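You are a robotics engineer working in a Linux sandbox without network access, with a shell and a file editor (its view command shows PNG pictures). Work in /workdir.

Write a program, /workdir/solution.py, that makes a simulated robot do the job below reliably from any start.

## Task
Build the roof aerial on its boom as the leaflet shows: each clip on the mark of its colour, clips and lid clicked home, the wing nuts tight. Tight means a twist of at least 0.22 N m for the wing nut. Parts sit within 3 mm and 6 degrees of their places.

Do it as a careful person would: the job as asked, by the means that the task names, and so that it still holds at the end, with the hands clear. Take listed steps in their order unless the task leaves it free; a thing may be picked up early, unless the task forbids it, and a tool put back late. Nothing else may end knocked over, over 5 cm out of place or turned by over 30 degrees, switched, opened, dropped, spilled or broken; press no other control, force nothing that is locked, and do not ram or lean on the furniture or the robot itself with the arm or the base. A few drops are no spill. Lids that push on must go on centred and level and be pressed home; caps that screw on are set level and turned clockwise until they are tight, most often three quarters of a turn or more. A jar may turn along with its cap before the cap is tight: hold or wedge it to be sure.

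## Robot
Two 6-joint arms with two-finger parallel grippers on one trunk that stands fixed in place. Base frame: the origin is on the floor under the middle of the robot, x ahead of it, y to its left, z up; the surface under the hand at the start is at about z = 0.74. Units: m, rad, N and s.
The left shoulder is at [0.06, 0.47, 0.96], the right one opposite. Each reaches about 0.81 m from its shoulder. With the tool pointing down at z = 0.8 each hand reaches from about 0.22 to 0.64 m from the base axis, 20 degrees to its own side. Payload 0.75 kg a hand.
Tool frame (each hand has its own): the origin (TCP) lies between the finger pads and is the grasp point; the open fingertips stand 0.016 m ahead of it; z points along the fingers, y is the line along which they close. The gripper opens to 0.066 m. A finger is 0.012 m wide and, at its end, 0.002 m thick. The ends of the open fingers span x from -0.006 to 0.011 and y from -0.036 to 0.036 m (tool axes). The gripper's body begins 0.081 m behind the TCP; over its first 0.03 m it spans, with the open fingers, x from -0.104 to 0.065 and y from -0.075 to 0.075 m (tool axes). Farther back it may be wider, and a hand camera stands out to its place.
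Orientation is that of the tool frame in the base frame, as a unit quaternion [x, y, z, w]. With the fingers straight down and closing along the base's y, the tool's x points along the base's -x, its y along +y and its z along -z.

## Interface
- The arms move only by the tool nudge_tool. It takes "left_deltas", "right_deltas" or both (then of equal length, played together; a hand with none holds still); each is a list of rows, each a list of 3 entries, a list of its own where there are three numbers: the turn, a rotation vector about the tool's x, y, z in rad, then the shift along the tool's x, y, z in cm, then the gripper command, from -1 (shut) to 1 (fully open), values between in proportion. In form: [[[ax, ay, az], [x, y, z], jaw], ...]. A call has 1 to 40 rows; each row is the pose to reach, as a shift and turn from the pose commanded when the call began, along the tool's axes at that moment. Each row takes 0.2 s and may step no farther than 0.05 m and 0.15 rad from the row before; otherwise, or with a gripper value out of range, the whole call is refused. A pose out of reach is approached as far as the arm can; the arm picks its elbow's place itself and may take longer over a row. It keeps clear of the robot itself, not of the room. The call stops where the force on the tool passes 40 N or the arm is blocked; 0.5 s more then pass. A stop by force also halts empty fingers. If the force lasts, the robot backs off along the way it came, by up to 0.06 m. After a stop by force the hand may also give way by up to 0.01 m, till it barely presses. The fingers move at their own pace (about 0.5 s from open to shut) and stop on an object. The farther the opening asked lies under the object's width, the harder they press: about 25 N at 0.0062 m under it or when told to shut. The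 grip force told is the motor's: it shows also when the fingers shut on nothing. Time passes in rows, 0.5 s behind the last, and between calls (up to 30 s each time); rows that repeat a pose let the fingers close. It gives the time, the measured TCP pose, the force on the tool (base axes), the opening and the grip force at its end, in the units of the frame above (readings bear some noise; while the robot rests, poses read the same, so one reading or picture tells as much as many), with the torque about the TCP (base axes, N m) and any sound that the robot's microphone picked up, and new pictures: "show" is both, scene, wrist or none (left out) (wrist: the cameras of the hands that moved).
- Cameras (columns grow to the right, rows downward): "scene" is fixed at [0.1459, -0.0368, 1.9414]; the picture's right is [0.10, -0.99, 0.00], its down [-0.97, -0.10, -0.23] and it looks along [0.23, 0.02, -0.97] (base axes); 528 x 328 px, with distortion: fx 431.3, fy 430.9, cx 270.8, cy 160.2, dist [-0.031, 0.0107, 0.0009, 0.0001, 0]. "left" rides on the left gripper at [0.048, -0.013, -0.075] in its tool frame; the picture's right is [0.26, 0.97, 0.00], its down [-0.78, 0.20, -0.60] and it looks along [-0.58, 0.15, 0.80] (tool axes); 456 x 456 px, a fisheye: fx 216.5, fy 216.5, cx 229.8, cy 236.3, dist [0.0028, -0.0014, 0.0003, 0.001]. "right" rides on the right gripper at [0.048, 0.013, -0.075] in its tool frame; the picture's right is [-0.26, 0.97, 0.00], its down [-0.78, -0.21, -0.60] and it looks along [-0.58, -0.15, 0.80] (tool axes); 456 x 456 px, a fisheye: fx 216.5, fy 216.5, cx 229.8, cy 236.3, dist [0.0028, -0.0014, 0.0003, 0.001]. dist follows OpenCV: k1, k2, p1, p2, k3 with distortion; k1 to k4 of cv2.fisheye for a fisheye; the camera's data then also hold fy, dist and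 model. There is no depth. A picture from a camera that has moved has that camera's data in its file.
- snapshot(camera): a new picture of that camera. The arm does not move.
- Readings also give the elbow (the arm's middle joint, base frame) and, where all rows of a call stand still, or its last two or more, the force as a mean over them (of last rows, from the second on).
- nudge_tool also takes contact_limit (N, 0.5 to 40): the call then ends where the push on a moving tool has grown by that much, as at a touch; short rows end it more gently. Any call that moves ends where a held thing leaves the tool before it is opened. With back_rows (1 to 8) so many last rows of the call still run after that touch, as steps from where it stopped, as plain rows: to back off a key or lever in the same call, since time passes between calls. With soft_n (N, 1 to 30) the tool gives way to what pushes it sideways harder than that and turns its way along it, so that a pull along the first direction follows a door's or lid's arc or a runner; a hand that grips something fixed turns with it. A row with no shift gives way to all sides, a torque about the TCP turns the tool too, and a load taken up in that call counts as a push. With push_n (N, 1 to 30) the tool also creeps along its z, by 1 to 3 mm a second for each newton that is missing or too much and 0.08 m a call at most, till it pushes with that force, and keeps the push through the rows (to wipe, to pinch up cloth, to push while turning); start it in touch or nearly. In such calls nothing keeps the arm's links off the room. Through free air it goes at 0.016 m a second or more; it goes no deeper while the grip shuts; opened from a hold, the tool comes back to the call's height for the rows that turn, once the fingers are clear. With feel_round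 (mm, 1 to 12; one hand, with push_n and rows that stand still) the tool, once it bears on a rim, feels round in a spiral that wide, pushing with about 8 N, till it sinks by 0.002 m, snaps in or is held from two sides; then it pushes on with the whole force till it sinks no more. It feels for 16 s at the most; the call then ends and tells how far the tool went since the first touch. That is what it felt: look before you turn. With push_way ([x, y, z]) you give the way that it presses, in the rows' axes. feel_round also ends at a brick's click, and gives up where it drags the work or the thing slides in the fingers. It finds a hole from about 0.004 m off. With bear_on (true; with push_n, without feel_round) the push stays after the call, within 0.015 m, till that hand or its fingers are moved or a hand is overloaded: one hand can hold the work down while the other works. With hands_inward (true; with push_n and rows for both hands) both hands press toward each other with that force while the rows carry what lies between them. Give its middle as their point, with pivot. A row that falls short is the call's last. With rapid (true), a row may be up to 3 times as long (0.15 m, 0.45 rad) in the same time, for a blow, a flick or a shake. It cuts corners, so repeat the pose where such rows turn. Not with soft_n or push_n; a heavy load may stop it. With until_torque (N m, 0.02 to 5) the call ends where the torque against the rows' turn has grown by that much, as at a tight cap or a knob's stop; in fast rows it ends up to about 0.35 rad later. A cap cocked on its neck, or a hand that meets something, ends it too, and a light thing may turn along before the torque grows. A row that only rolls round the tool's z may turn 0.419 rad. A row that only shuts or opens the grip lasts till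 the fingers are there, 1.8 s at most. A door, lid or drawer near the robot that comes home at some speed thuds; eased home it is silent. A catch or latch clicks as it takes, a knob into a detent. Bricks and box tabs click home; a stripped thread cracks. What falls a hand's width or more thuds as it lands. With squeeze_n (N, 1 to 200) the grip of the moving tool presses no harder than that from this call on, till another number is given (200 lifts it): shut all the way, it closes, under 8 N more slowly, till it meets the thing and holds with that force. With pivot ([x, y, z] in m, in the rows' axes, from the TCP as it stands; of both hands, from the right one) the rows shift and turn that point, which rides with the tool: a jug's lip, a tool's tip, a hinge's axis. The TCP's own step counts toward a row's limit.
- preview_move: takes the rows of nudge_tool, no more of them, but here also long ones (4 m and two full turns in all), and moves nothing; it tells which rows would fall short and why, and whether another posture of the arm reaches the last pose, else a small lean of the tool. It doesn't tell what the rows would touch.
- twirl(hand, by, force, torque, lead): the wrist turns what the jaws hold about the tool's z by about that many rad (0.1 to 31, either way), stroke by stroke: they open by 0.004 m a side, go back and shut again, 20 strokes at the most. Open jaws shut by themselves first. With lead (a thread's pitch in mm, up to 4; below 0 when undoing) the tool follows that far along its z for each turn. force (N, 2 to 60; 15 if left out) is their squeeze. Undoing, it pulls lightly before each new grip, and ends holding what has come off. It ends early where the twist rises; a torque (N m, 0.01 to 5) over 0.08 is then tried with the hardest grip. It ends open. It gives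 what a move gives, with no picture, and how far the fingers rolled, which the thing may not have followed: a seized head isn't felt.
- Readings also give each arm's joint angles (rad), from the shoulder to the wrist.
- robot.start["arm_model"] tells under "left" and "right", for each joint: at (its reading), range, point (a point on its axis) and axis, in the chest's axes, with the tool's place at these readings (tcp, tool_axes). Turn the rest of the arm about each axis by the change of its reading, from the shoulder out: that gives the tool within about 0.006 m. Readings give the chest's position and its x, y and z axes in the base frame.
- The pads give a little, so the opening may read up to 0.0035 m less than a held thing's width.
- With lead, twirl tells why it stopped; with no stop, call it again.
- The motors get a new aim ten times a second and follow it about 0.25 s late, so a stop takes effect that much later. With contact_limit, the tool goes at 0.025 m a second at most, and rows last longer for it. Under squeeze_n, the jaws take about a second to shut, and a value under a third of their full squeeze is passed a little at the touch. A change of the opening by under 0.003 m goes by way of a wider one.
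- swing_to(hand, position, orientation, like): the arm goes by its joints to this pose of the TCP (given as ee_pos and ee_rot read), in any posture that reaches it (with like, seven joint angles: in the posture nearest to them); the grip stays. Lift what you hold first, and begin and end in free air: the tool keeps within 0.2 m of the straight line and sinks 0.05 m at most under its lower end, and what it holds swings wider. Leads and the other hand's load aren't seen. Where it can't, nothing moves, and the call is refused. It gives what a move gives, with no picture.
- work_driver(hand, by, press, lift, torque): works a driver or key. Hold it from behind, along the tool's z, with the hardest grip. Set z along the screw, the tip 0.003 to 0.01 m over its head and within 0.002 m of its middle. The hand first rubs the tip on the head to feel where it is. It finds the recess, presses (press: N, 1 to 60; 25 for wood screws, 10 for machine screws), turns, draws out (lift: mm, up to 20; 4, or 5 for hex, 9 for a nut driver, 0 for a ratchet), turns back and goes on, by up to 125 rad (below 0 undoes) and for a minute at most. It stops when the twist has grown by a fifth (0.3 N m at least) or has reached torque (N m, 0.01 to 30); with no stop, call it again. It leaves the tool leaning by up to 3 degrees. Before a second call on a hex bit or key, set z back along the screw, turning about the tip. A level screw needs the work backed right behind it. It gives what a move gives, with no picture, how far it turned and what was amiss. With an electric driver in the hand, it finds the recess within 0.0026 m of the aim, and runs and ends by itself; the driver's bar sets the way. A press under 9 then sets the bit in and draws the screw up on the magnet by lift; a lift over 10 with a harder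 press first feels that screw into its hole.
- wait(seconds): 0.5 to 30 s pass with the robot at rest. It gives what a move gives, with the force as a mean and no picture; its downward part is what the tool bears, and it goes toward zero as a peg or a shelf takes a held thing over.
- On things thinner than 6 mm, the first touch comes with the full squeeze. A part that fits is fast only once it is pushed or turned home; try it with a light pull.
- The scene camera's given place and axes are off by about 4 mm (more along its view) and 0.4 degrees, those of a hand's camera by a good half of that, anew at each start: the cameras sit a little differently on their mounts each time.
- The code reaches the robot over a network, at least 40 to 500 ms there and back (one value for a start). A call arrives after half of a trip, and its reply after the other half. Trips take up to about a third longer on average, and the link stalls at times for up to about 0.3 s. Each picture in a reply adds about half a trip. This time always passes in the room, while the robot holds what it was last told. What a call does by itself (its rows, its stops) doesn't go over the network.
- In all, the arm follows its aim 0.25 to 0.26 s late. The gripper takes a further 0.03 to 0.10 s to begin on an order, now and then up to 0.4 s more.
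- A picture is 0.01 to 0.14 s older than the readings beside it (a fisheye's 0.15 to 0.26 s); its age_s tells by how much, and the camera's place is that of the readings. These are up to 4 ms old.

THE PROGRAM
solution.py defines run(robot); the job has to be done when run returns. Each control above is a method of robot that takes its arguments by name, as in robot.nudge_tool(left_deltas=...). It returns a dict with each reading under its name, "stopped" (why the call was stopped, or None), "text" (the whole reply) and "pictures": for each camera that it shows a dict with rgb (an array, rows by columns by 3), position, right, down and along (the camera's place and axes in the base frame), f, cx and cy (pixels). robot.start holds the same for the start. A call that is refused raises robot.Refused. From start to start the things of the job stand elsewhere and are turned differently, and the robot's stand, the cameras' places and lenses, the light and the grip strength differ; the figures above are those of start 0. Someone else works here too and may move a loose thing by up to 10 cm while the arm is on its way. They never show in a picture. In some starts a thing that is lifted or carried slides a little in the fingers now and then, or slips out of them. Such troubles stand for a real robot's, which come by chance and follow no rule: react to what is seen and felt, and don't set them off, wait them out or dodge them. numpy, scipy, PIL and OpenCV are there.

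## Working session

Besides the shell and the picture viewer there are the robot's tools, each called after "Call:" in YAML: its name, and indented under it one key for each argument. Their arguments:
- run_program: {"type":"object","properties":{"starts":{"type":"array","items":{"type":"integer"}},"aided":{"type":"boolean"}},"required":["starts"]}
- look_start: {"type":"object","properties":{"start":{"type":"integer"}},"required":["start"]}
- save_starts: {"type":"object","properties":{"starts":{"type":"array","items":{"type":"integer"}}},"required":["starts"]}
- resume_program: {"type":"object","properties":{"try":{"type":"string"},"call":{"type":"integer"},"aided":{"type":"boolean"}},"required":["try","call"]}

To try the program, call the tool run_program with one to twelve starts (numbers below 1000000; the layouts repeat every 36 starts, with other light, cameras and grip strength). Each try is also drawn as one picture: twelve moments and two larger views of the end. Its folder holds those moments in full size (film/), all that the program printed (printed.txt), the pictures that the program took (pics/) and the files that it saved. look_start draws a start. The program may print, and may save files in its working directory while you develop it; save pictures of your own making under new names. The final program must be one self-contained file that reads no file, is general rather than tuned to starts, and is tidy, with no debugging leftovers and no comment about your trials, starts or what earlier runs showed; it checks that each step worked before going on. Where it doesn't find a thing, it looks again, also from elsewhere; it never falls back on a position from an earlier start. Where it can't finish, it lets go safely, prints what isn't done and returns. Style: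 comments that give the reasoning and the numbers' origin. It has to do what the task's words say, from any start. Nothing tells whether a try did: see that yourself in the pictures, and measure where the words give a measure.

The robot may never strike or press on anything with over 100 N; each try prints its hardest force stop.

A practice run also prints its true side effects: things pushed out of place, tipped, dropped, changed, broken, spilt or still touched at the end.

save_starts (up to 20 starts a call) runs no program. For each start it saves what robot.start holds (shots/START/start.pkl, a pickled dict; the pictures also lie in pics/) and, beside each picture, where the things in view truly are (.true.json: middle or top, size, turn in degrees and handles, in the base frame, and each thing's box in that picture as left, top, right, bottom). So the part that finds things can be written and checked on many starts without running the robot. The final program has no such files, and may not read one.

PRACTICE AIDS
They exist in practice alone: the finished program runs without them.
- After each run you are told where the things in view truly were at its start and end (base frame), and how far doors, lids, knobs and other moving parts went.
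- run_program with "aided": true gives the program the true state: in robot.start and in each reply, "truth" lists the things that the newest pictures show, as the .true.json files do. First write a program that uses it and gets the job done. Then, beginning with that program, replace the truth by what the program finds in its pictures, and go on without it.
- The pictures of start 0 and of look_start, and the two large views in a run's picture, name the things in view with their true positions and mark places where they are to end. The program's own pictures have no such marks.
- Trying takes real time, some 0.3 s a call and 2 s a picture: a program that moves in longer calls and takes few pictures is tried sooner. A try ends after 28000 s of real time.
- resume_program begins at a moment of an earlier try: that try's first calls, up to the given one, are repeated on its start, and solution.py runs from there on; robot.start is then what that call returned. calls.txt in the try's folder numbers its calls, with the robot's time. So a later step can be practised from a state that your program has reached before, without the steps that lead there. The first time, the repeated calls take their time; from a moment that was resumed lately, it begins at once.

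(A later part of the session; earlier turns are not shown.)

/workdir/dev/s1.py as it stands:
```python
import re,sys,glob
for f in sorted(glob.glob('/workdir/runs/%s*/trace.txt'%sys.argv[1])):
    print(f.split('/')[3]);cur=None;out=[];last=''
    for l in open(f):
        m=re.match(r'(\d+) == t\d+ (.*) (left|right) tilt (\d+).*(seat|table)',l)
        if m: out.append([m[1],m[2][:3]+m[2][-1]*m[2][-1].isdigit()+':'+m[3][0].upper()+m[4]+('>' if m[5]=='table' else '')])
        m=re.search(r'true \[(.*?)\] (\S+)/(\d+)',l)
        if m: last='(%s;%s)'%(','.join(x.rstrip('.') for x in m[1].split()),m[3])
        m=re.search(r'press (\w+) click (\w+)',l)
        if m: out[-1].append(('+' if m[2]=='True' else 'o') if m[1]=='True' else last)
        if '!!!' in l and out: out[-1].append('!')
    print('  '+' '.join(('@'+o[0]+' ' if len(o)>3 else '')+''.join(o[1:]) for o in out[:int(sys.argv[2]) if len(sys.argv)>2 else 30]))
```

```bash
cd /workdir && wc -l src/*.py && ls runs | tail -20
```

```text
  336 src/10_geometry.py
  263 src/20_pictures.py
  122 src/30_belief.py
  199 src/40_arm.py
  244 src/50_room.py
  137 src/55_parts.py
  225 src/60_plan.py
  475 src/70_job.py
 2001 total
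027_start60
027_start64
027_start66
027_start69
028_start58
029_start58
030_start66
030_start72
030_start75
030_start78
030_start79
030_start81
030_start86
031_start86
031_start91
031_start93
031_start95
031_start97
031_start98
031_start99
```

```bash
cd /workdir && cat src/70_job.py
```

```text
# ---------------------------------------------------------------- the job

class DeadEnd(Exception):
    """The job cannot be finished."""


# How far the boom shifts in its cradle when a part goes on, and each kind of part on its seat.
BOOM_PLAY = doubt((0.5, 0.3, 0), (0, 0, 0.1))
SEAT_PLAY = {'click': doubt(0.1, 0.2), None: doubt((0.4, 0.4, 0.1), 0.4),
             'thread': doubt(0.2, (0.5, 0.5, 25))}
# Where to try a part, round its seat as seen (mm): the pictures are good to about 1 mm.
AIMS = ((0, 0), (0, 0), (0.7, -0.7), (-0.7, 0.7), (-0.7, -0.7), (0.7, 0.7))
# A nut rests on its stud this far over its seat, six turns of the thread.
THREAD = 6 * MM
# The task's 0.22 N m, the wrist's friction of up to 0.11 N m, and 0.2 N m to spare.
TIGHT = 0.53
# Where the wrist ends a stroke (rad), which leaves it half a radian to draw a nut tight.
STROKE_END = 2.4
# On a nut's hub the fingers read 13 to 14 mm apart.
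OFF_HUB = 11.5 * MM
FINGERTIPS = np.array([3, 0, 16]) * MM


def play_between_pads(grip):
    """Between the pads a part can slide, and swivel about the line of their closing."""
    closing = abs(grip.pose[:3, 1])
    return doubt(0.6 - 0.55 * closing, 0.2 + closing) * (1 if grip.firm else 1.5)


def parking(arm):
    return pose((0.3, -0.44 * HANDS[arm.name], 1.0)) @ FINGERS_DOWN


def lookouts(arm):
    """Poses from which a hand's camera covers its half of the table, in two rows."""
    side = -HANDS[arm.name]
    # The right hand keeps inside its shoulder, for a wall may stand just beyond.
    lanes = [side * y for y in (0.6, 0.44, 0.28, 0.12) if side * y > -0.5]
    near = [pose((0.36, y, 0.96)) for y in lanes] + [pose((0.45, lanes[-1], 0.96))]
    far = [pose((0.53, y, 0.96), (0, 0, y - shoulder(arm.name)[1])) @ pose(turn=(0, -0.35, 0))
           for y in lanes[::-1]]
    return [place @ FINGERS_DOWN for place in near + far]


class Job:
    """One hand works at a time, while the other is parked."""

    def __init__(self, robot):
        belief = Belief()
        self.arms = [Arm(robot, name, belief) for name in HANDS]
        self.steps = leaflet_steps(belief)
        self.room = Room(belief, sum(self.steps, []))

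    # ------------------------------------------------------------ getting about, looking

    def travel(self, target, opening=None):
        """Goes round what is in the way, with the narrower of the old and the new opening."""
        arm = self.arm
        if opening and opening < arm.asked_opening:
            arm.set_opening(opening)
        arm.follow(Terrain(self.room, [arm.held]).route(arm, target))
        if opening and opening > arm.asked_opening:
            arm.set_opening(opening)

    def use(self, arm):
        if arm is not self.arm:
            self.travel(parking(self.arm))
            self.arm = arm

    def view_from(self, arm, place):
        # If the arm is stopped short, a picture from there serves as well.
        with contextlib.suppress(Setback):
            self.use(arm)
            self.travel(place, WIDE_OPEN)
        return self.arm.view()

    def views_round(self, place):
        """Close pictures of a place on the table from three sides."""
        terrain, spot = Terrain(self.room), np.r_[place[:2, 3], TABLE]
        arm = min(self.arms, key=lambda arm: norm(spot - shoulder(arm.name)))
        x, y, _ = spot - shoulder(arm.name)
        for turn in (-1.6, 0, 1.6):
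            for back, slant in itertools.product((0.09, 0.13, 0.18), np.arange(0, 1, 0.15)):
                post = (pose(spot, (0, 0, np.arctan2(y, x))) @ pose(turn=(0, -slant, 0))
                        @ about_z(turn) @ FINGERS_DOWN @ pose((0, 0, -back)))
                if (np.isfinite(strain(arm.hand.rough_angles(post)))
                        and not terrain.hits_hand(post[None], WIDE_OPEN, 16 * MM)):
                    view = self.view_from(arm, post)
                    self.room.observe(view, [self.room.boom])
                    yield view
                    break

    def survey(self):
        room, views = self.room, []
        for arm in self.arms:
            arm.follow([arm.hand.angles_for(parking(arm))])
        for shift in (0, -0.03):
            for arm in self.arms:
                views += [self.view_from(arm, pose((shift, -shift, 0)) @ place)
                          for place in lookouts(arm)]
                room.observe_fingers(arm, views)
            if room.find_boom(views):
                break
        else:
            raise DeadEnd('the boom is not to be seen')
        # The large parts go first, as bits of them look like the small ones.
        for part in sorted(room.parts, key=lambda part: -norm(part.shape.high)):
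            guesses = room.likely_places(part, views, [UPRIGHT], 4)
            any(room.find(part, views, [guess]) for guess in guesses)
        room.chart(views)

    def sweeps(self, last):
        """Sets of pictures in which to look for a thing: near its last place, then all over."""
        for reach in (0.27, np.inf):
            yield [self.view_from(arm, place) for arm in self.arms for place in lookouts(arm)
                   if apart(place, last) < reach]
        # The lookouts see the table's far strip only at a slant, and past the leaflets.
        for y in np.arange(0.7, -0.7, -0.1):
            if not self.room.standing[cells(np.array([0.75, y]))]:
                yield list(self.views_round(pose((0.75, y, 0))))

    def seek(self, part):
        """Looks for a part, upright or fallen, and closely at each hint of it."""
        room, last = self.room, part.pose
        for views in self.sweeps(last):
            hints = [place for _, place in room.likely_places(part, views, part.rests, 3)]
            for hint in hints + [last]:
                close = list(self.views_round(hint))
                row, column = np.maximum(cells(hint[:3, 3]), 100)
                ground = GRID[row - 100:row + 100, column - 100:column + 100]
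                guesses = [guess for rest in part.rests
                           for guess in room.likely_places(part, close, [rest], 2, ground)]
                if room.find(part, close, guesses, [PROPPED_UP]):
                    return
        raise DeadEnd(f'the {part.name} is not to be seen')

    def look(self, part, leeway):
        """Measures a part, which may have moved by about so much; False if it is missing."""
        room, view = self.room, self.arm.view()
        near = [other for other in room.things(but=part)[1:] if apart(other.pose, part.pose) < 0.18]
        for other in near + [part]:
            if not other.carrier:
                other.loosen(other.slipping(1.5, 2))
        room.observe(view, [room.boom] + near)
        fit = room.observe(view, [part], [leeway, 3 * leeway])[part]
        return fit.good or fit.hidden

    def look_at_held(self):
        return self.look(self.arm.held, 3 * play_between_pads(self.arm.grip))

    def nearest_seat(self, part):
        on_boom = inv(self.room.boom.pose) @ part.pose
        return min(part.seats, key=lambda seat: norm(step_between(seat, on_boom)))

    def off_seat(self, part):
        """How far a part is from its seat: sideways, upward and in angle."""
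        step = step_between(self.room.boom.pose @ self.nearest_seat(part), part.pose)
        return norm(step[:2]), step[2], norm(step[3:5] if part.fixing == 'thread' else step[3:])

    def is_seated(self, part, aside=3 * MM, above=2.5 * MM):
        return np.less(self.off_seat(part), (aside, above, 6 * DEGREE)).all()

    # ------------------------------------------------------------ handling

    def grasp(self, part, take):
        self.use(take.arm)
        arm, grip, expected = take.arm, take.grip, part.pose
        self.travel(raised(part.pose @ grip.pose @ BACKED, 15 * MM), grip.width + FINGER_ROOM)
        part.found = self.look(part, part.slipping(1.5, 2))
        if not part.found:
            raise Setback('it is not where it was')
        if norm(apply(part.pose - expected, part.cloud), axis=1).max() > 6 * MM:
            raise Setback('it has moved')
        arm.settle(part.pose @ grip.pose @ BACKED, doubt((1.5, 1.5, 3), 2))
        arm.held, arm.grip = part, grip
        arm.settle(part.pose @ grip.pose)
        arm.set_opening(0)
        # The pads give by up to 3.5 mm. In a grip that is not firm the part may turn narrower.
        spare = arm.opening - grip.width
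        if arm.shut_on_nothing or spare > 3 * MM or grip.firm and spare < -4.5 * MM:
            raise Setback('the fingers missed it')
        self.note_held(part)

    def note_held(self, part):
        # The pads centre the part and square it up; along them it stays as it was seen.
        hand, grip = self.arm.hand, self.arm.grip
        miss = step_between(grip.pose, inv(part.pose) @ hand.pose) * (1, 0, 1, 0, 1, 0)
        part.put(hand, inv(nudged(grip.pose, miss)), play_between_pads(grip) + FIT_FLOOR)

    def lift(self, take):
        arm = self.arm
        if len(take.way_out):
            arm.follow([arm.hand.angles_for(place @ take.grip.pose) for place in take.way_out])
        arm.slide(raised(arm.hand.pose, 0.04), 0.015)
        self.look_at_held()

    def back_off(self):
        with contextlib.suppress(Setback):
            self.arm.slide(self.arm.hand.pose @ BACKED)
            self.arm.slide(raised(self.arm.hand.pose, 15 * MM))

    def release(self):
        arm = self.arm
        # With its full push the hand would drop as it opens; with none it may pull a clip off.
        arm.ease(kept=0.1)
        arm.set_opening(max(arm.grip.width, arm.opening) + FINGER_ROOM)
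        arm.held = None
        self.back_off()

    def set_down(self, part, place):
        arm = self.arm
        self.travel(raised(place, 25 * MM) @ arm.grip.pose)
        self.look_at_held()
        # The hand keeps to the pose that was planned, even if the part has swivelled in it.
        landing = place @ arm.grip.pose @ part.local
        sunk = apply(place, part.cloud)[:, 2].min() - apply(landing, part.cloud)[:, 2].min()
        arm.slide(raised(place, min(sunk, 8 * MM) - 2 * MM) @ arm.grip.pose, 0.005)
        part.lay(place)
        self.release()
        part.found = place[2, 2] > 0.99 and self.look(part, part.slipping(3, 3))

    def line_up(self, part, seat):
        """Brings the held part over a seat, until a picture shows it there."""
        for _ in range(3):
            self.arm.settle(raised(self.room.boom.pose @ seat, part.hover) @ inv(part.local),
                            doubt((0.9, 0.9, 3), 1.2))
            self.look_at_held()
            miss = step_between(self.room.boom.pose @ seat, part.pose)
            if norm(miss[:2]) < 1 * MM and norm(miss[3:]) < 2 * DEGREE:
                break

    def press(self, part, seat):
        """Lowers the held part onto a seat, and gives whether it went on."""
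        arm, resting = self.arm, THREAD if part.fixing == 'thread' else 0
        arm.lower(part.hover + 10 * MM)
        if not arm.clicked and self.off_seat(part)[1] > resting + 1.2 * MM:
            arm.rub((self.room.boom.pose @ seat - part.pose)[:2, 3])
            arm.lower(part.hover + 10 * MM)
        if part.fixing == 'click' and self.off_seat(part)[1] < 8 * MM:
            arm.push_to_click(4)
        self.room.boom.loosen(BOOM_PLAY)
        if part.fixing == 'click' and arm.clicked:
            return True
        # Under the full push the part would creep up between the pads.
        arm.ease(kept=0.3)
        seen = self.look_at_held()
        if part.fixing == 'thread':
            # Steel shows badly on metal, so the hand's place will do. Atop its stud a nut
            # stands 2 mm higher than on the thread, and at least 2 mm aside.
            return sum(self.off_seat(part)[:2]) < resting + 2.8 * MM
        return seen and self.is_seated(part, 1.5 * MM if part.fixing == 'click' else 3 * MM)

    def insert(self, part, seat):
        arm = self.arm
        arm.clicked = False
        self.travel(raised(self.room.boom.pose @ seat, part.hover + 15 * MM) @ inv(part.local))
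        for x, y in AIMS:
            self.look_at_held()
            bearable = doubt((3, 3, 6), (7, 7, 45)) if part.fixing == 'thread' else doubt(7, 15)
            if norm(step_between(inv(arm.grip.pose), part.local) / bearable) > 1:
                raise Setback('it has slid in the fingers')
            aim = pose((x * MM, y * MM, 0)) @ seat
            self.line_up(part, aim)
            hovering = arm.hand.pose
            if self.press(part, aim):
                return
            arm.slide(raised(hovering, 5 * MM))
            # Rising freely the hand reads a pull of 2 to 3 N. At 6 N the boom hangs on the
            # nut, whose thread has caught after all.
            if part.fixing == 'thread' and arm.force[2] < -4.5:
                arm.lower(30 * MM)
                arm.ease(kept=0.3)
                return
        raise Setback('it does not go home')

    def regrip(self, nut, height, bearing):
        """Goes half a turn back round the wings, and shuts with the tips so high over the seat.

        A nut that bears has stopped about 0.4 rad before the wrist did. It is taken in the
        middle of the pads, as the twist may squeeze its hub out at their edge.
        """
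        arm, seat = self.arm, (self.room.boom.pose @ nut.seats[0])[:3, 3]
        back, aside = (0.4, FINGERTIPS[0]) if bearing else (0, 0)

        def over_stud(tips):
            heading = np.arctan2(-arm.hand.pose[0, 1], arm.hand.pose[1, 1])
            over = pose((aside, 0, tips + FINGERTIPS[2]))
            return pose(seat, (0, 0, heading)) @ over @ FINGERS_DOWN

        arm.ease()
        # The wings span 34 mm; the tips rise so as to pass over the strap's hump.
        arm.set_opening(43 * MM)
        arm.settle(over_stud(13 * MM), doubt(3, 4))
        arm.roll(-back - np.pi * (arm.rolled - back - np.pi > LOWEST[5]), 0.4)
        arm.settle(over_stud(height), doubt((1.3, 1.3, 2), 2))
        arm.set_opening(0)
        if arm.opening < OFF_HUB:
            raise Setback('the fingers missed its hub')

    def tighten(self):
        """Turns on in steps that each add about 0.1 N m, and gives the highest twist."""
        arm, twist = self.arm, 0
        for _ in range(16):
            if twist < TIGHT and arm.rolled < HIGHEST[5] and arm.opening > OFF_HUB:
                arm.roll(0.1, 0.3)
                twist = max(twist, arm.torque[2])
        # The wrist unwinds, so as not to flick on as the fingers open.
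        arm.roll(-0.04, 0.3)
        return twist

    def screw(self, nut):
        """Half a turn at a time. Should the hub slip, the fingers' edges drive the wings."""
        arm, turns, misses, bearing = self.arm, 0, 0, False
        arm.roll(min(1.5, STROKE_END - arm.rolled), 0.3, until_torque=0.2)
        self.note_on_boom(nut)
        for _ in range(26):
            try:
                # The tips keep 3 mm over the foot of the nut, which sinks 1 mm a turn.
                height = max(THREAD + (3 - turns) * MM, 5.5 * MM) - min(misses, 2) * MM
                self.regrip(nut, height, bearing)
            except Setback:
                misses += 1
                # A nut that has never turned is taken to have fallen off its stud.
                if misses > 2 and not turns:
                    raise
                self.release()
                self.room.boom.loosen(BOOM_PLAY)
                self.room.observe(arm.view(), [self.room.boom])
                continue
            start, misses = arm.rolled, 0
            if not bearing:
                # A rising twist before the fourth of the six turns is a rub, not the seat.
                stopped = arm.roll(STROKE_END - start, 0.3 if turns < 5 else 0.2, until_torque=0.2)
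                bearing = stopped and turns > 3
            elif (twist := self.tighten()) < TIGHT:
                bearing = twist > TIGHT / 2
            else:
                nut.put(arm.hand, inv(arm.grip.pose), SEAT_PLAY['thread'])
                return
            turns += (arm.rolled - start) / (2 * np.pi)
        raise DeadEnd(f'{nut.name} does not get tight')

    def thumb(self, part):
        """Presses a clip home with the shut fingertips, which cannot slide down it as pads do."""
        arm = self.arm
        way = apply(part.pose, part.shape.high * (0, 0, 1)) - apply(arm.hand.pose, FINGERTIPS)
        over = raised(pose(way) @ arm.hand.pose, 10 * MM)
        arm.set_opening(3 * MM)
        with contextlib.suppress(Setback):
            arm.settle(over, doubt((1.5, 1.5, 3), 3))
            arm.lower(40 * MM)
            arm.push_to_click(6)
        self.back_off()
        arm.set_opening(arm.grip.width + FINGER_ROOM)

    def note_on_boom(self, part):
        part.put(self.room.boom, self.nearest_seat(part), SEAT_PLAY[part.fixing])

    def fasten(self, part):
        """Lets go of a part on its seat, and checks that it stays there."""
        if part.fixing == 'thread':
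            self.screw(part)
        self.note_on_boom(part)
        self.release()
        if part.fixing == 'click' and not self.arm.clicked:
            self.thumb(part)
        self.room.boom.loosen(BOOM_PLAY)
        self.look(part, doubt(2, 3))
        # A clip that has not clicked stands only 1 mm proud, so the sound must tell.
        part.fitted = {'click': self.arm.clicked, 'thread': True,
                       None: self.is_seated(part)}[part.fixing]
        if not part.fitted:
            raise Setback('it does not sit right')

    def move(self, part, take, drop):
        """Takes a part to its seat, or one stage nearer."""
        self.grasp(part, take)
        self.lift(take)
        if drop.seat is None:
            self.set_down(part, drop.place)
        else:
            self.insert(part, drop.seat)
            self.fasten(part)

    def free_hand(self):
        """Sets down what the hand carries; lets go of what it only touches."""
        arm, part = self.arm, self.arm.held
        for _ in range(2):
            if arm.held and part.carrier is arm.hand and not arm.shut_on_nothing:
                place = Planner(self.room, self.arms, part).to_table(arm, arm.grip).place
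                with contextlib.suppress(Setback):
                    if place is None:
                        arm.lower(arm.hand.pose[2, 3] - TABLE)
                        break
                    self.set_down(part, place)
        if arm.held:
            part.lay(part.pose)
            part.found = False
            self.release()

    # ------------------------------------------------------------ the order of work

    def next_move(self, due):
        """A part to move, how to take it and where to."""
        planner = functools.partial(Planner, self.room, self.arms)
        loose = [part for part in self.room.parts if not part.fitted]

        def shut_in_by(part):
            seat = self.room.boom.pose @ part.seats[0]
            return [other for other in loose if other is not part and apart(other.pose, seat) < 0.3
                    and planner(other, loose, [part]).best_take().cost
                    > planner(other, loose).best_take().cost + 0.8]

        in_the_way = []
        for part in due:
            plan = planner(part)
            take = plan.best_take(lambda *hold: plan.onward(*hold).cost)
            hindered = shut_in_by(part) if take.arm else [part]
            if not hindered:
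                return part, take, plan.onward(take.arm, take.grip)
            in_the_way += hindered
        # Each part that is due would shut another one in, or is itself hemmed in by one.
        for part in in_the_way:
            for other in sorted(loose, key=lambda other: apart(other.pose, part.pose))[:5]:
                if planner(part, [other]).best_take().arm:
                    later = planner(other, fitted=set(loose[:loose.index(other)] + due) - {other})
                    take = planner(other).best_take(lambda *hold: later.to_table(*hold).cost)
                    if take.arm:
                        return other, take, later.to_table(take.arm, take.grip)
        raise DeadEnd(f'no hand gets at the {in_the_way[0].name}')

    def take_stock(self):
        """Finds what has gone missing, and gives the parts that the leaflet asks for next."""
        room = self.room
        if any(arm.popped for arm in self.arms):
            for part in [part for part in room.parts if part.fitted and part.fixing == 'click']:
                part.fitted = part.found = any(room.observe(view, [part])[part].good
                                               for view in self.views_round(part.pose))
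            for arm in self.arms:
                arm.popped = False
        for part in room.parts:
            if not part.found:
                self.seek(part)
        undone = ([part for part in step if not part.fitted] for step in self.steps)
        return next(filter(None, undone), [])

    def build(self):
        self.survey()
        tries = collections.Counter()
        while due := self.take_stock():
            part, take, drop = self.next_move(due)
            tries[part] += 1
            if tries[part] > 10:
                raise DeadEnd(f'the {part.name} was tried too often')
            try:
                self.move(part, take, drop)
            except Setback as setback:
                print(f'Trying the {part.name} again: {setback}.')
                # If it came to grief in the fingers, it may have been seen wrongly.
                misjudged = self.arm.held
                self.free_hand()
                part.found &= not misjudged


def run(robot):
    job = Job(robot)
    try:
        job.build()
    except (DeadEnd, Setback) as reason:
        job.free_hand()
        left = ', '.join(part.name for part in job.room.parts if not part.fitted)
        print(f'Stopped: {reason}. Not fitted: {left}.')
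    with contextlib.suppress(Setback):
        job.travel(parking(job.arm))
```

```bash
cd /workdir && cat src/40_arm.py
```

```text
# ---------------------------------------------------------------- moving an arm

class Setback(Exception):
    """A step did not go as meant; the part is to be looked for and tried anew."""


WIDE_OPEN = 0.066
# For each joint, measured by small moves and pushes: by how much it misses a step as it
# breaks loose (rad), and how stiff it is (N m a rad).
SCATTER = np.array([1.5, 3.5, 3.5, 3, 3, 3]) / 1000
STIFFNESS = np.array([300, 340, 300, 80, 85, 20])


class Arm:
    """Moves one arm by its joints, making up for their sag and friction."""

    def __init__(self, robot, name, belief):
        self.robot, self.name = robot, name
        self.take_readings(robot.start)
        self.hand = TrueHand(belief, name, self.angles)
        # Which way each joint last went, and by how much a touch holds it back.
        self.ways, self.behind = np.zeros((2, 6))
        self.asked_opening = WIDE_OPEN
        self.held = self.grip = None
        self.clicked = self.popped = False
        self.wood_hues = []
        picture = robot.start['pictures'][name]
        axes = np.transpose([picture['right'], picture['down'], picture['along']])
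        told = pose(picture['position'], Rotation.from_matrix(axes).as_rotvec())
        self.camera = Frame(belief)
        self.camera.put(self.hand, inv(tool_pose(name, self.angles)) @ told, doubt((2, 2, 4), 0.3))

    def take_readings(self, reply):
        # The third of the seven angles belongs to no joint.
        self.angles = np.delete(reply[self.name + '_joint angles'], 2)
        self.opening = reply[self.name + '_grip_width']
        self.force = np.array(reply[self.name + '_contact_force'])
        self.torque = np.array(reply[self.name + '_torque'])

    def aim(self, angles, ways):
        """The pose to command so that joints coming these ways stop at these angles.

        Measured by moving to and fro: each joint stops short by its friction, and the
        shoulder and the elbow also sag under their load (rad).
        """
        load = joint_loads(angles)[1]
        friction = np.array([0.0017, 0.006 + 0.012 * load, 0.0047, 0.0015, 0.0022, 0.0018])
        sag = np.array([0, 0.025 * load, 0.005, 0, 0, 0])
        return tool_pose(self.name, angles - sag + friction * ways)

    def course(self, waypoints, pace):
        """Commanded poses through joint waypoints, the first being the present one."""
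        here, self.behind = self.angles + self.behind, np.zeros(6)
        aims = [self.aim(here, self.ways)]
        for goal in waypoints:
            # Under half a step of the encoders a joint is as near as it can be told.
            moving = abs(goal - here) > 0.0008
            goal = np.where(moving, goal, here)
            self.ways = np.where(moving, np.sign(goal - here), self.ways)
            fine = [self.aim(angles, self.ways) for angles in np.linspace(here, goal, 9)]
            steps = np.array([step_between(a, b) for a, b in itertools.pairwise(fine)])
            rows = 8 * max(norm(steps[:, :3], axis=1).max() / pace,
                           norm(steps[:, 3:], axis=1).max() / 0.135)
            if norm(step_between(aims[-1], fine[0])) > 0.002:
                aims.append(fine[0])
            aims += [self.aim(angles, self.ways)
                     for angles in np.linspace(here, goal, int(rows) + 2)[1:]]
            here = goal
        return aims

    def play(self, aims, **options):
        """Sends commanded poses as rows, 40 to a call, and gives why they stopped if they did."""
        jaw = 2 * self.asked_opening / WIDE_OPEN - 1
        for first in range(0, len(aims) - 1, 40):
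            steps = [step_between(aims[first], aim) for aim in aims[first + 1:first + 41]]
            rows = [[step[3:].tolist(), (step[:3] * 100).tolist(), jaw] for step in steps]
            try:
                reply = self.robot.nudge_tool(**{self.name + '_deltas': rows}, **options)
            except self.robot.Refused as reason:
                raise Setback(reason) from None
            self.take_readings(reply)
            self.hand.read(self.angles)
            for sound in re.findall('snap|click|pop', str(reply.get('heard'))):
                # A clip snaps as it goes home, and pops as it comes off.
                self.clicked = sound != 'pop'
                self.popped |= sound == 'pop'
            if reply['stopped']:
                self.ways, self.behind = np.zeros((2, 6))
                return reply['stopped']
        return None

    def follow(self, waypoints, pace=0.04):
        if np.isnan(waypoints).any():
            raise Setback('out of reach')
        aims = self.course(waypoints, pace)
        stopped = self.play(aims + aims[-1:])
        if self.shut_on_nothing:
            raise Setback('it slipped out of the fingers')
        if stopped:
            raise Setback(stopped)

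    def line(self, start, target):
        """Joint waypoints, 15 mm apart at most, along a straight line of the true hand."""
        step = step_between(start, target)
        shares = np.linspace(0, 1, int(norm(step[:3]) / 0.015) + 2)[1:]
        return [self.hand.angles_for(nudged(start, share * step)) for share in shares]

    def slide(self, target, pace=0.01):
        self.follow(self.line(self.hand.pose, target), pace)

    def levers(self):
        """Columns: how each joint shifts and turns the hand, in the base's axes."""
        return adjoint(pose(-self.hand.pose[:3, 3])) @ joint_twists(self.name, self.angles)

    def settle(self, target, within=doubt((0.9, 0.9, 2), 1.2)):
        """Goes straight to a pose in free air and corrects what the joints fell short by."""
        self.slide(target)
        came = self.ways
        for _ in range(8):
            miss = adjoint(pose(-target[:3, 3]) @ target) @ step_between(self.hand.pose, target)
            if norm(miss / within) < 1:
                break
            # Every joint that moves adds its scatter, twice over if it turns back, so only
            # those move that are worth it.
            choices = []
            for chosen in itertools.product((0, 1), repeat=6):
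                levers = self.levers() * chosen / within[:, None]
                turns = np.linalg.lstsq(levers, miss / within, rcond=None)[0]
                scatter = norm(levers * SCATTER * np.sqrt(1 + (turns * came < 0)))
                left = np.hypot(norm(levers @ turns - miss / within), scatter)
                choices.append((left, turns))
            self.follow([self.angles + min(choices[1:], key=lambda choice: choice[0])[1]])

    def lower(self, farthest):
        """Goes straight down till the hand trails its command by 5 mm, a push of some 10 N."""
        for _ in np.arange(4 * MM, farthest, 4 * MM):
            # Sticking joints trail that far too, but then the force reads under 4 N.
            if -self.levers()[2] @ self.behind > (5 if self.force[2] > 4 else 10) * MM:
                break
            asked = self.hand.angles_for(raised(self.hand.pose, -4 * MM)) + self.behind
            self.follow([asked], 0.01)
            self.behind = asked - self.angles

    def rub(self, shift):
        """Keeps the push and spirals in on a point so far aside, for a peg to find its hole.

        The wrist alone does this, as it has the least friction.
        """
        asked, wrist = self.angles + self.behind, self.levers()[[0, 1, 5], 3:]
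        circles = [shift + radius * np.array([np.cos(i * np.pi / 4), np.sin(i * np.pi / 4)])
                   for i, radius in enumerate(np.linspace(3 * MM, 0, 33))]
        course = [asked] + [asked + np.r_[0, 0, 0, np.linalg.solve(wrist, (x, y, 0))]
                            for x, y in circles]
        first = self.aim(asked, self.ways)
        self.ways = self.ways * (1, 1, 1, 0, 0, 0)
        if not self.play([first] + [self.aim(angles, self.ways) for angles in course]):
            self.behind = course[-1] - self.angles

    def push_to_click(self, steps):
        """Asks the springy joints for 5 N more a step, keeping short of the 40 N stop."""
        for _ in range(steps):
            if self.clicked or self.force[2] > 30:
                break
            before = self.angles + self.behind
            asked = before - 5 * self.levers()[2] / STIFFNESS
            if self.play([self.aim(angles, self.ways) for angles in (before, asked, asked)]):
                break
            self.behind = asked - self.angles

    def ease(self, kept=0.0):
        """Keeps a share of the push. With none, each joint is left amid its friction."""
        before = self.aim(self.angles + self.behind, self.ways)
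        self.ways, self.behind = self.ways * bool(kept), self.behind * kept
        self.play([before] + [self.aim(self.angles + self.behind, self.ways)] * 2)

    def roll(self, angle, pace, **options):
        """Turns the last joint alone, clockwise from above, and gives why it stopped if it did."""
        turns = np.linspace(0, angle, int(abs(angle) / pace) + 2)
        self.ways[5] = np.sign(angle) * HANDS[self.name]
        return self.play([about_z(turn) for turn in turns], **options)

    @property
    def rolled(self):
        return self.angles[5] * HANDS[self.name]

    def set_opening(self, opening):
        self.asked_opening = float(np.clip(opening, 0, WIDE_OPEN))
        # A stop halts the fingers too, so the order is then given once more.
        if self.play([np.eye(4)] * 5):
            self.play([np.eye(4)] * 5)

    @property
    def shut_on_nothing(self):
        return self.opening < 1 * MM

    def view(self):
        return View(self, self.robot.snapshot(camera=self.name)['pictures'][self.name])
```

```bash
cd /workdir && python3 dev/s1.py 031 40 | cut -c1-220; cat runs/031_start86/printed.txt | cut -c1-200 | head -40; cat dev/trace.py
```

```text
031_start86
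  red:R40+ ora:R30+ yel:R20+ pur:R31> gre:R10+ blu:R10> blu:R0+ pur:R0+ whi:R30>! whi:R20> whi:R0+ lid:L0> dip:L20+ lid:L20o sad:L0o ref:L30o str:L0o @544 win1:L0(1,120,76;1)! win1:L0o win2:L20> @804 win2:L0o!!!! win2:L4
031_start91
  red:R10+ ora:R0+ gre:R0+ whi:R10+ win3:R30> yel:R30> yel:R0+ blu:R0+ pur:R0+ dip:L0+ lid:L20+ sad:L0o ref:L0o str:L10o win1:L0o win2:L0o win3:R0> win3:L0o
031_start93
  red:R0> red:L10+ ora:R30+ yel:R10+ gre:R0+ pur:R0+ whi:R30> whi:R0+ lid:R40> blu:R0+ dip:L0+ lid:L0! lid:L0+ sad:L10o ref:L0o str:L0o win1:L0o win2:L0o win3:L0o
031_start95
  red:R0> red:L10+ ora:L20+ yel:R14> yel:R10+ gre:R0+ blu:R20> blu:R0+ pur:R0+ whi:R0+ lid:L20> win2:L0> dip:L0! dip:L0+ lid:L0+ sad:L0! sad:L0o ref:L0o str:L0o win1:L0o win2:L0o win3:L45> win3:L0o
031_start97
  red:R0> red:L10+ ora:R30+ blu:R10> blu:R0+ pur:R0+ whi:R0+ win3:R25> yel:R20+ gre:R0+ dip:L0+ lid:L0+ sad:L0o ref:L0o str:L0o win1:L0o win2:L0o @891 win3:L0(4,265,86;3)! win3:L0o
031_start98
  red:R0+ ora:R0+ gre:R0+ yel:R0+ blu:R20+ pur:R40+ whi:R20>! whi:R10+ win2:L40> win3:L20> dip:L10+ lid:L10+ sad:L0o ref:L0o str:L0o win1:L0o win2:L0o @847 win3:L0(2,264,86;0)o
031_start99
  ora:L30+ yel:R10> yel:R30+ gre:R20+ blu:R30> blu:R10+ pur:R28> pur:R0+ whi:R0+ win3:L41> red:R0> red:L20+ win1:L0> dip:L10+ lid:L10+ sad:L0o @487 ref:L0(81,119,57;0)(82,123,56;1)(82,120,57;1)(81,123,56;1)(81,120,57;1)(
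Trying the white director again: it is not where it was.
Trying the wing nut 1 again: it has slid in the fingers.
Trying the wing nut 2 again: the fingers missed its hub.
Trying the wing nut 2 again: it slipped out of the fingers.
Trying the wing nut 2 again: it slipped out of the fingers.
Trying the wing nut 2 again: it slipped out of the fingers.
Trying the wing nut 2 again: it slipped out of the fingers.
Trying the wing nut 2 again: it slipped out of the fingers.
Trying the wing nut 2 again: it slipped out of the fingers.
Trying the wing nut 2 again: it slipped out of the fingers.
Trying the wing nut 2 again: it slipped out of the fingers.
Stopped: the wing nut 2 was tried too often. Not fitted: wing nut 2, wing nut 3.
calls 882 pics 153 cpu 325 wall 2037 MB 587


# ---- dev only: trace
TR = []
def say(*a):
    if 'LOG' not in globals(): return
    TR.append('%d ' % (BASE + len(LOG.log) - 1) + ' '.join(str(x) for x in a))
    if type(LOG.r).__name__ == 'Replay': print(TR[-1])
    else: open('trace.txt', 'a').write(TR[-1] + '\n')
BASE = 0
def truly(job, th):
    if 'LOG' not in globals(): return
    T = LOG.log[-1][2].get('truth') or []
    c = apply(th.pose, (th.shape.low + th.shape.high) / 2)
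    t = min((t for t in T if t['name'].endswith(th.name.rstrip(' 123'))), key=lambda t: norm(t['centre'] - c), default=None)
    b = next((t for t in LOG.truth if 'boom' in t['name']), None)
    if not t or not b: return ''
    e = apply(inv(job.room.boom.pose), c); r = apply(inv(true_pose(b)), np.array(t['centre']))
    return 'true %s %s/%s err %s %.0f/%.0f' % ((r * 1e3).round(), t['yaw'], t['tilt'], (e - r) * 1e3, (np.arctan2(th.pose[1, 0], th.pose[0, 0]) / DEGREE - t['yaw']) % 180 - 90, np.arccos(min(1, th.pose[2, 2])) / DEGREE)
def wrap(cls, name, before=None, after=None):
    f = getattr(cls, name)
    def g(*a, **k):
        if before: before(*a, **k)
        try: r = f(*a, **k)
        except (Setback, DeadEnd) as e:
            if name in ('move', 'build', 'regrip'): say('!!!', name, e)
            raise
        if after: after(r, *a, **k)
        return r
    setattr(cls, name, g)
FITS = {}
def save(j, *a):
    if type(LOG.r).__name__ == 'Replay': return
    def plain(f): return dict(carrier=f.carrier and ('boom' if f.carrier is j.room.boom else 'hand'), anchor=f.anchor, found=f.found, fitted=getattr(f, 'fitted', 0))
    pickle.dump(dict(values=j.room.belief.values, cov=j.room.belief.covariance, things=[plain(t) for t in [j.room.boom] + j.room.parts], arm=j.arms.index(j.arm),
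        maps=zlib.compress(pickle.dumps((j.room.bench, j.room.standing, j.room.overhanging))), arms=[({k: getattr(a, k) for k in ('angles', 'ways', 'asked_opening', 'opening', 'wood_hues')}, a.camera.anchor) for a in j.arms]), open('state%d.pk' % (BASE + len(LOG.log) - 1), 'wb'))
def load(j, S):
    j.room.belief.values, j.room.belief.covariance = S['values'], S['cov']; j.arm = j.arms[S['arm']]
    j.room.bench, j.room.standing, j.room.overhanging = pickle.loads(zlib.decompress(S['maps']))
    for t, d in zip([j.room.boom] + j.room.parts, S['things']): t.__dict__.update(d); t.carrier = d['carrier'] and j.room.boom
    for a, (d, c) in zip(j.arms, S['arms']): a.__dict__.update(d); a.camera.anchor = c; a.hand.angles = a.angles
import zlib
wrap(Room, "observe", after=lambda r, *a, **k: FITS.update(r))
wrap(Room, 'find', after=lambda r, room, th, v, *x: (not r or len(v) < 16) and say('find', th.name, r, len(v), th.pose[:3, 3] * 1e3, 'tilt %.0f' % np.degrees(np.arccos(min(1, th.pose[2, 2])))))
wrap(Job, 'seek', before=lambda j, p: say('seek', p.name), after=lambda r, j, p: say('  sought', truly(j, p)))
wrap(Job, 'free_hand', before=lambda j: say('free_hand', j.arm.held and j.arm.held.name))
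wrap(Arm, 'roll', after=lambda r, a, ang, *x, **k: ang > 0 and say('  roll %.2f w%.1f at %.2f tz %.2f Fz %.0f z %.1f' % (ang, a.opening * 1e3, a.rolled, a.torque[2], a.force[2], a.hand.pose[2, 3] * 1e3)))
wrap(Job, 'next_move', before=save)
wrap(Job, 'build')
wrap(Job, 'regrip')
wrap(Job, 'move', before=lambda j, p, t, c: say('== t%.0f' % LOG.last('clock'), p.name, t.arm.name, 'tilt %.0f w%.0f firm %d slide %d cost %.1f' % (np.degrees(np.arccos(-t.grip.pose[2, 2])), t.grip.width * 1e3, t.grip.firm, len(t.way_out), t.cost), 'seat' if c.seat is not None else 'table %s lean %.0f' % (c.place[:2, 3] * 1e3, np.degrees(np.arccos(min(1, c.place[2, 2]))))))
wrap(Job, 'look', after=lambda r, j, p, d: say('  look' if r else '  BADLOOK', 'held' if j.arm.held else 'free', 'w%.1f' % (j.arm.opening * 1e3), 'boom %.2f part %.2f %.2f' % (FITS[j.room.boom].support, FITS[p].support, FITS[p].contrast), truly(j, p), 'off %s' % (np.array(j.off_seat(p)) / (MM, MM, DEGREE)) if j.off_seat(p)[0] < .02 else ''))
wrap(Arm, 'rub', before=lambda a, s: say('  rub', s * 1e3, 'z %.1f' % (a.hand.pose[2, 3] * 1e3), a.force), after=lambda r, a, s: say('  rubbed z %.1f' % (a.hand.pose[2, 3] * 1e3), a.force))
wrap(Job, 'press', after=lambda r, j, p, s: say('  press', r, 'click', j.arm.clicked, 'Fz', [o[j.arm.name + '_contact_force'][2] for n, k, o in LOG.log[-6:] if n == 'nudge_tool'], np.array(j.off_seat(p)) / (MM, MM, DEGREE)))
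wrap(Job, 'thumb', after=lambda r, j, p: say('  thumb', j.arm.clicked, [o[j.arm.name + '_contact_force'][2] for n, k, o in LOG.log[-10:-3]]))
wrap(Job, 'screw', after=lambda r, j, p: say('  tight', [o[j.arm.name + '_torque'][2] for n, k, o in LOG.log[-8:]]))
wrap(Arm, 'play', after=lambda r, a, *x, **k: (r or LOG.log[-1][2].get('heard')) and say('  *', LOG.log[-1][2].get('heard'), (r or '')[:80]))
```

```bash
cd /workdir && grep -n "wing nut" runs/031_start86/trace.txt | head -60 | cut -c1-200
```

```text
138:544 == t879 wing nut 1 left tilt 0 w14 firm 1 slide 0 cost 0.7 seat
150:576 free_hand wing nut 1
153:584 seek wing nut 1
154:605 find wing nut 1 True 3 [434.  238.7 741. ] tilt 1
156:605 == t983 wing nut 1 left tilt 0 w14 firm 1 slide 0 cost 0.7 seat
196:783 == t1238 wing nut 2 left tilt 20 w14 firm 0 slide 0 cost 1.8 table [390.  -2.] lean 0
201:804 == t1273 wing nut 2 left tilt 0 w14 firm 1 slide 0 cost 0.5 seat
215:872 == t1360 wing nut 2 left tilt 40 w33 firm 0 slide 0 cost 2.2 table [406. 206.] lean 0
218:873 == t1366 wing nut 2 left tilt 40 w33 firm 0 slide 0 cost 2.2 table [406. 206.] lean 0
221:874 == t1370 wing nut 2 left tilt 40 w33 firm 0 slide 0 cost 2.2 table [406. 206.] lean 0
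224:875 == t1374 wing nut 2 left tilt 40 w33 firm 0 slide 0 cost 2.2 table [406. 206.] lean 0
227:876 == t1378 wing nut 2 left tilt 40 w33 firm 0 slide 0 cost 2.2 table [406. 206.] lean 0
230:877 == t1381 wing nut 2 left tilt 40 w33 firm 0 slide 0 cost 2.2 table [406. 206.] lean 0
233:878 == t1385 wing nut 2 left tilt 40 w33 firm 0 slide 0 cost 2.2 table [406. 206.] lean 0
236:879 == t1390 wing nut 2 left tilt 40 w33 firm 0 slide 0 cost 2.2 table [406. 206.] lean 0
239:880 !!! build the wing nut 2 was tried too often
```

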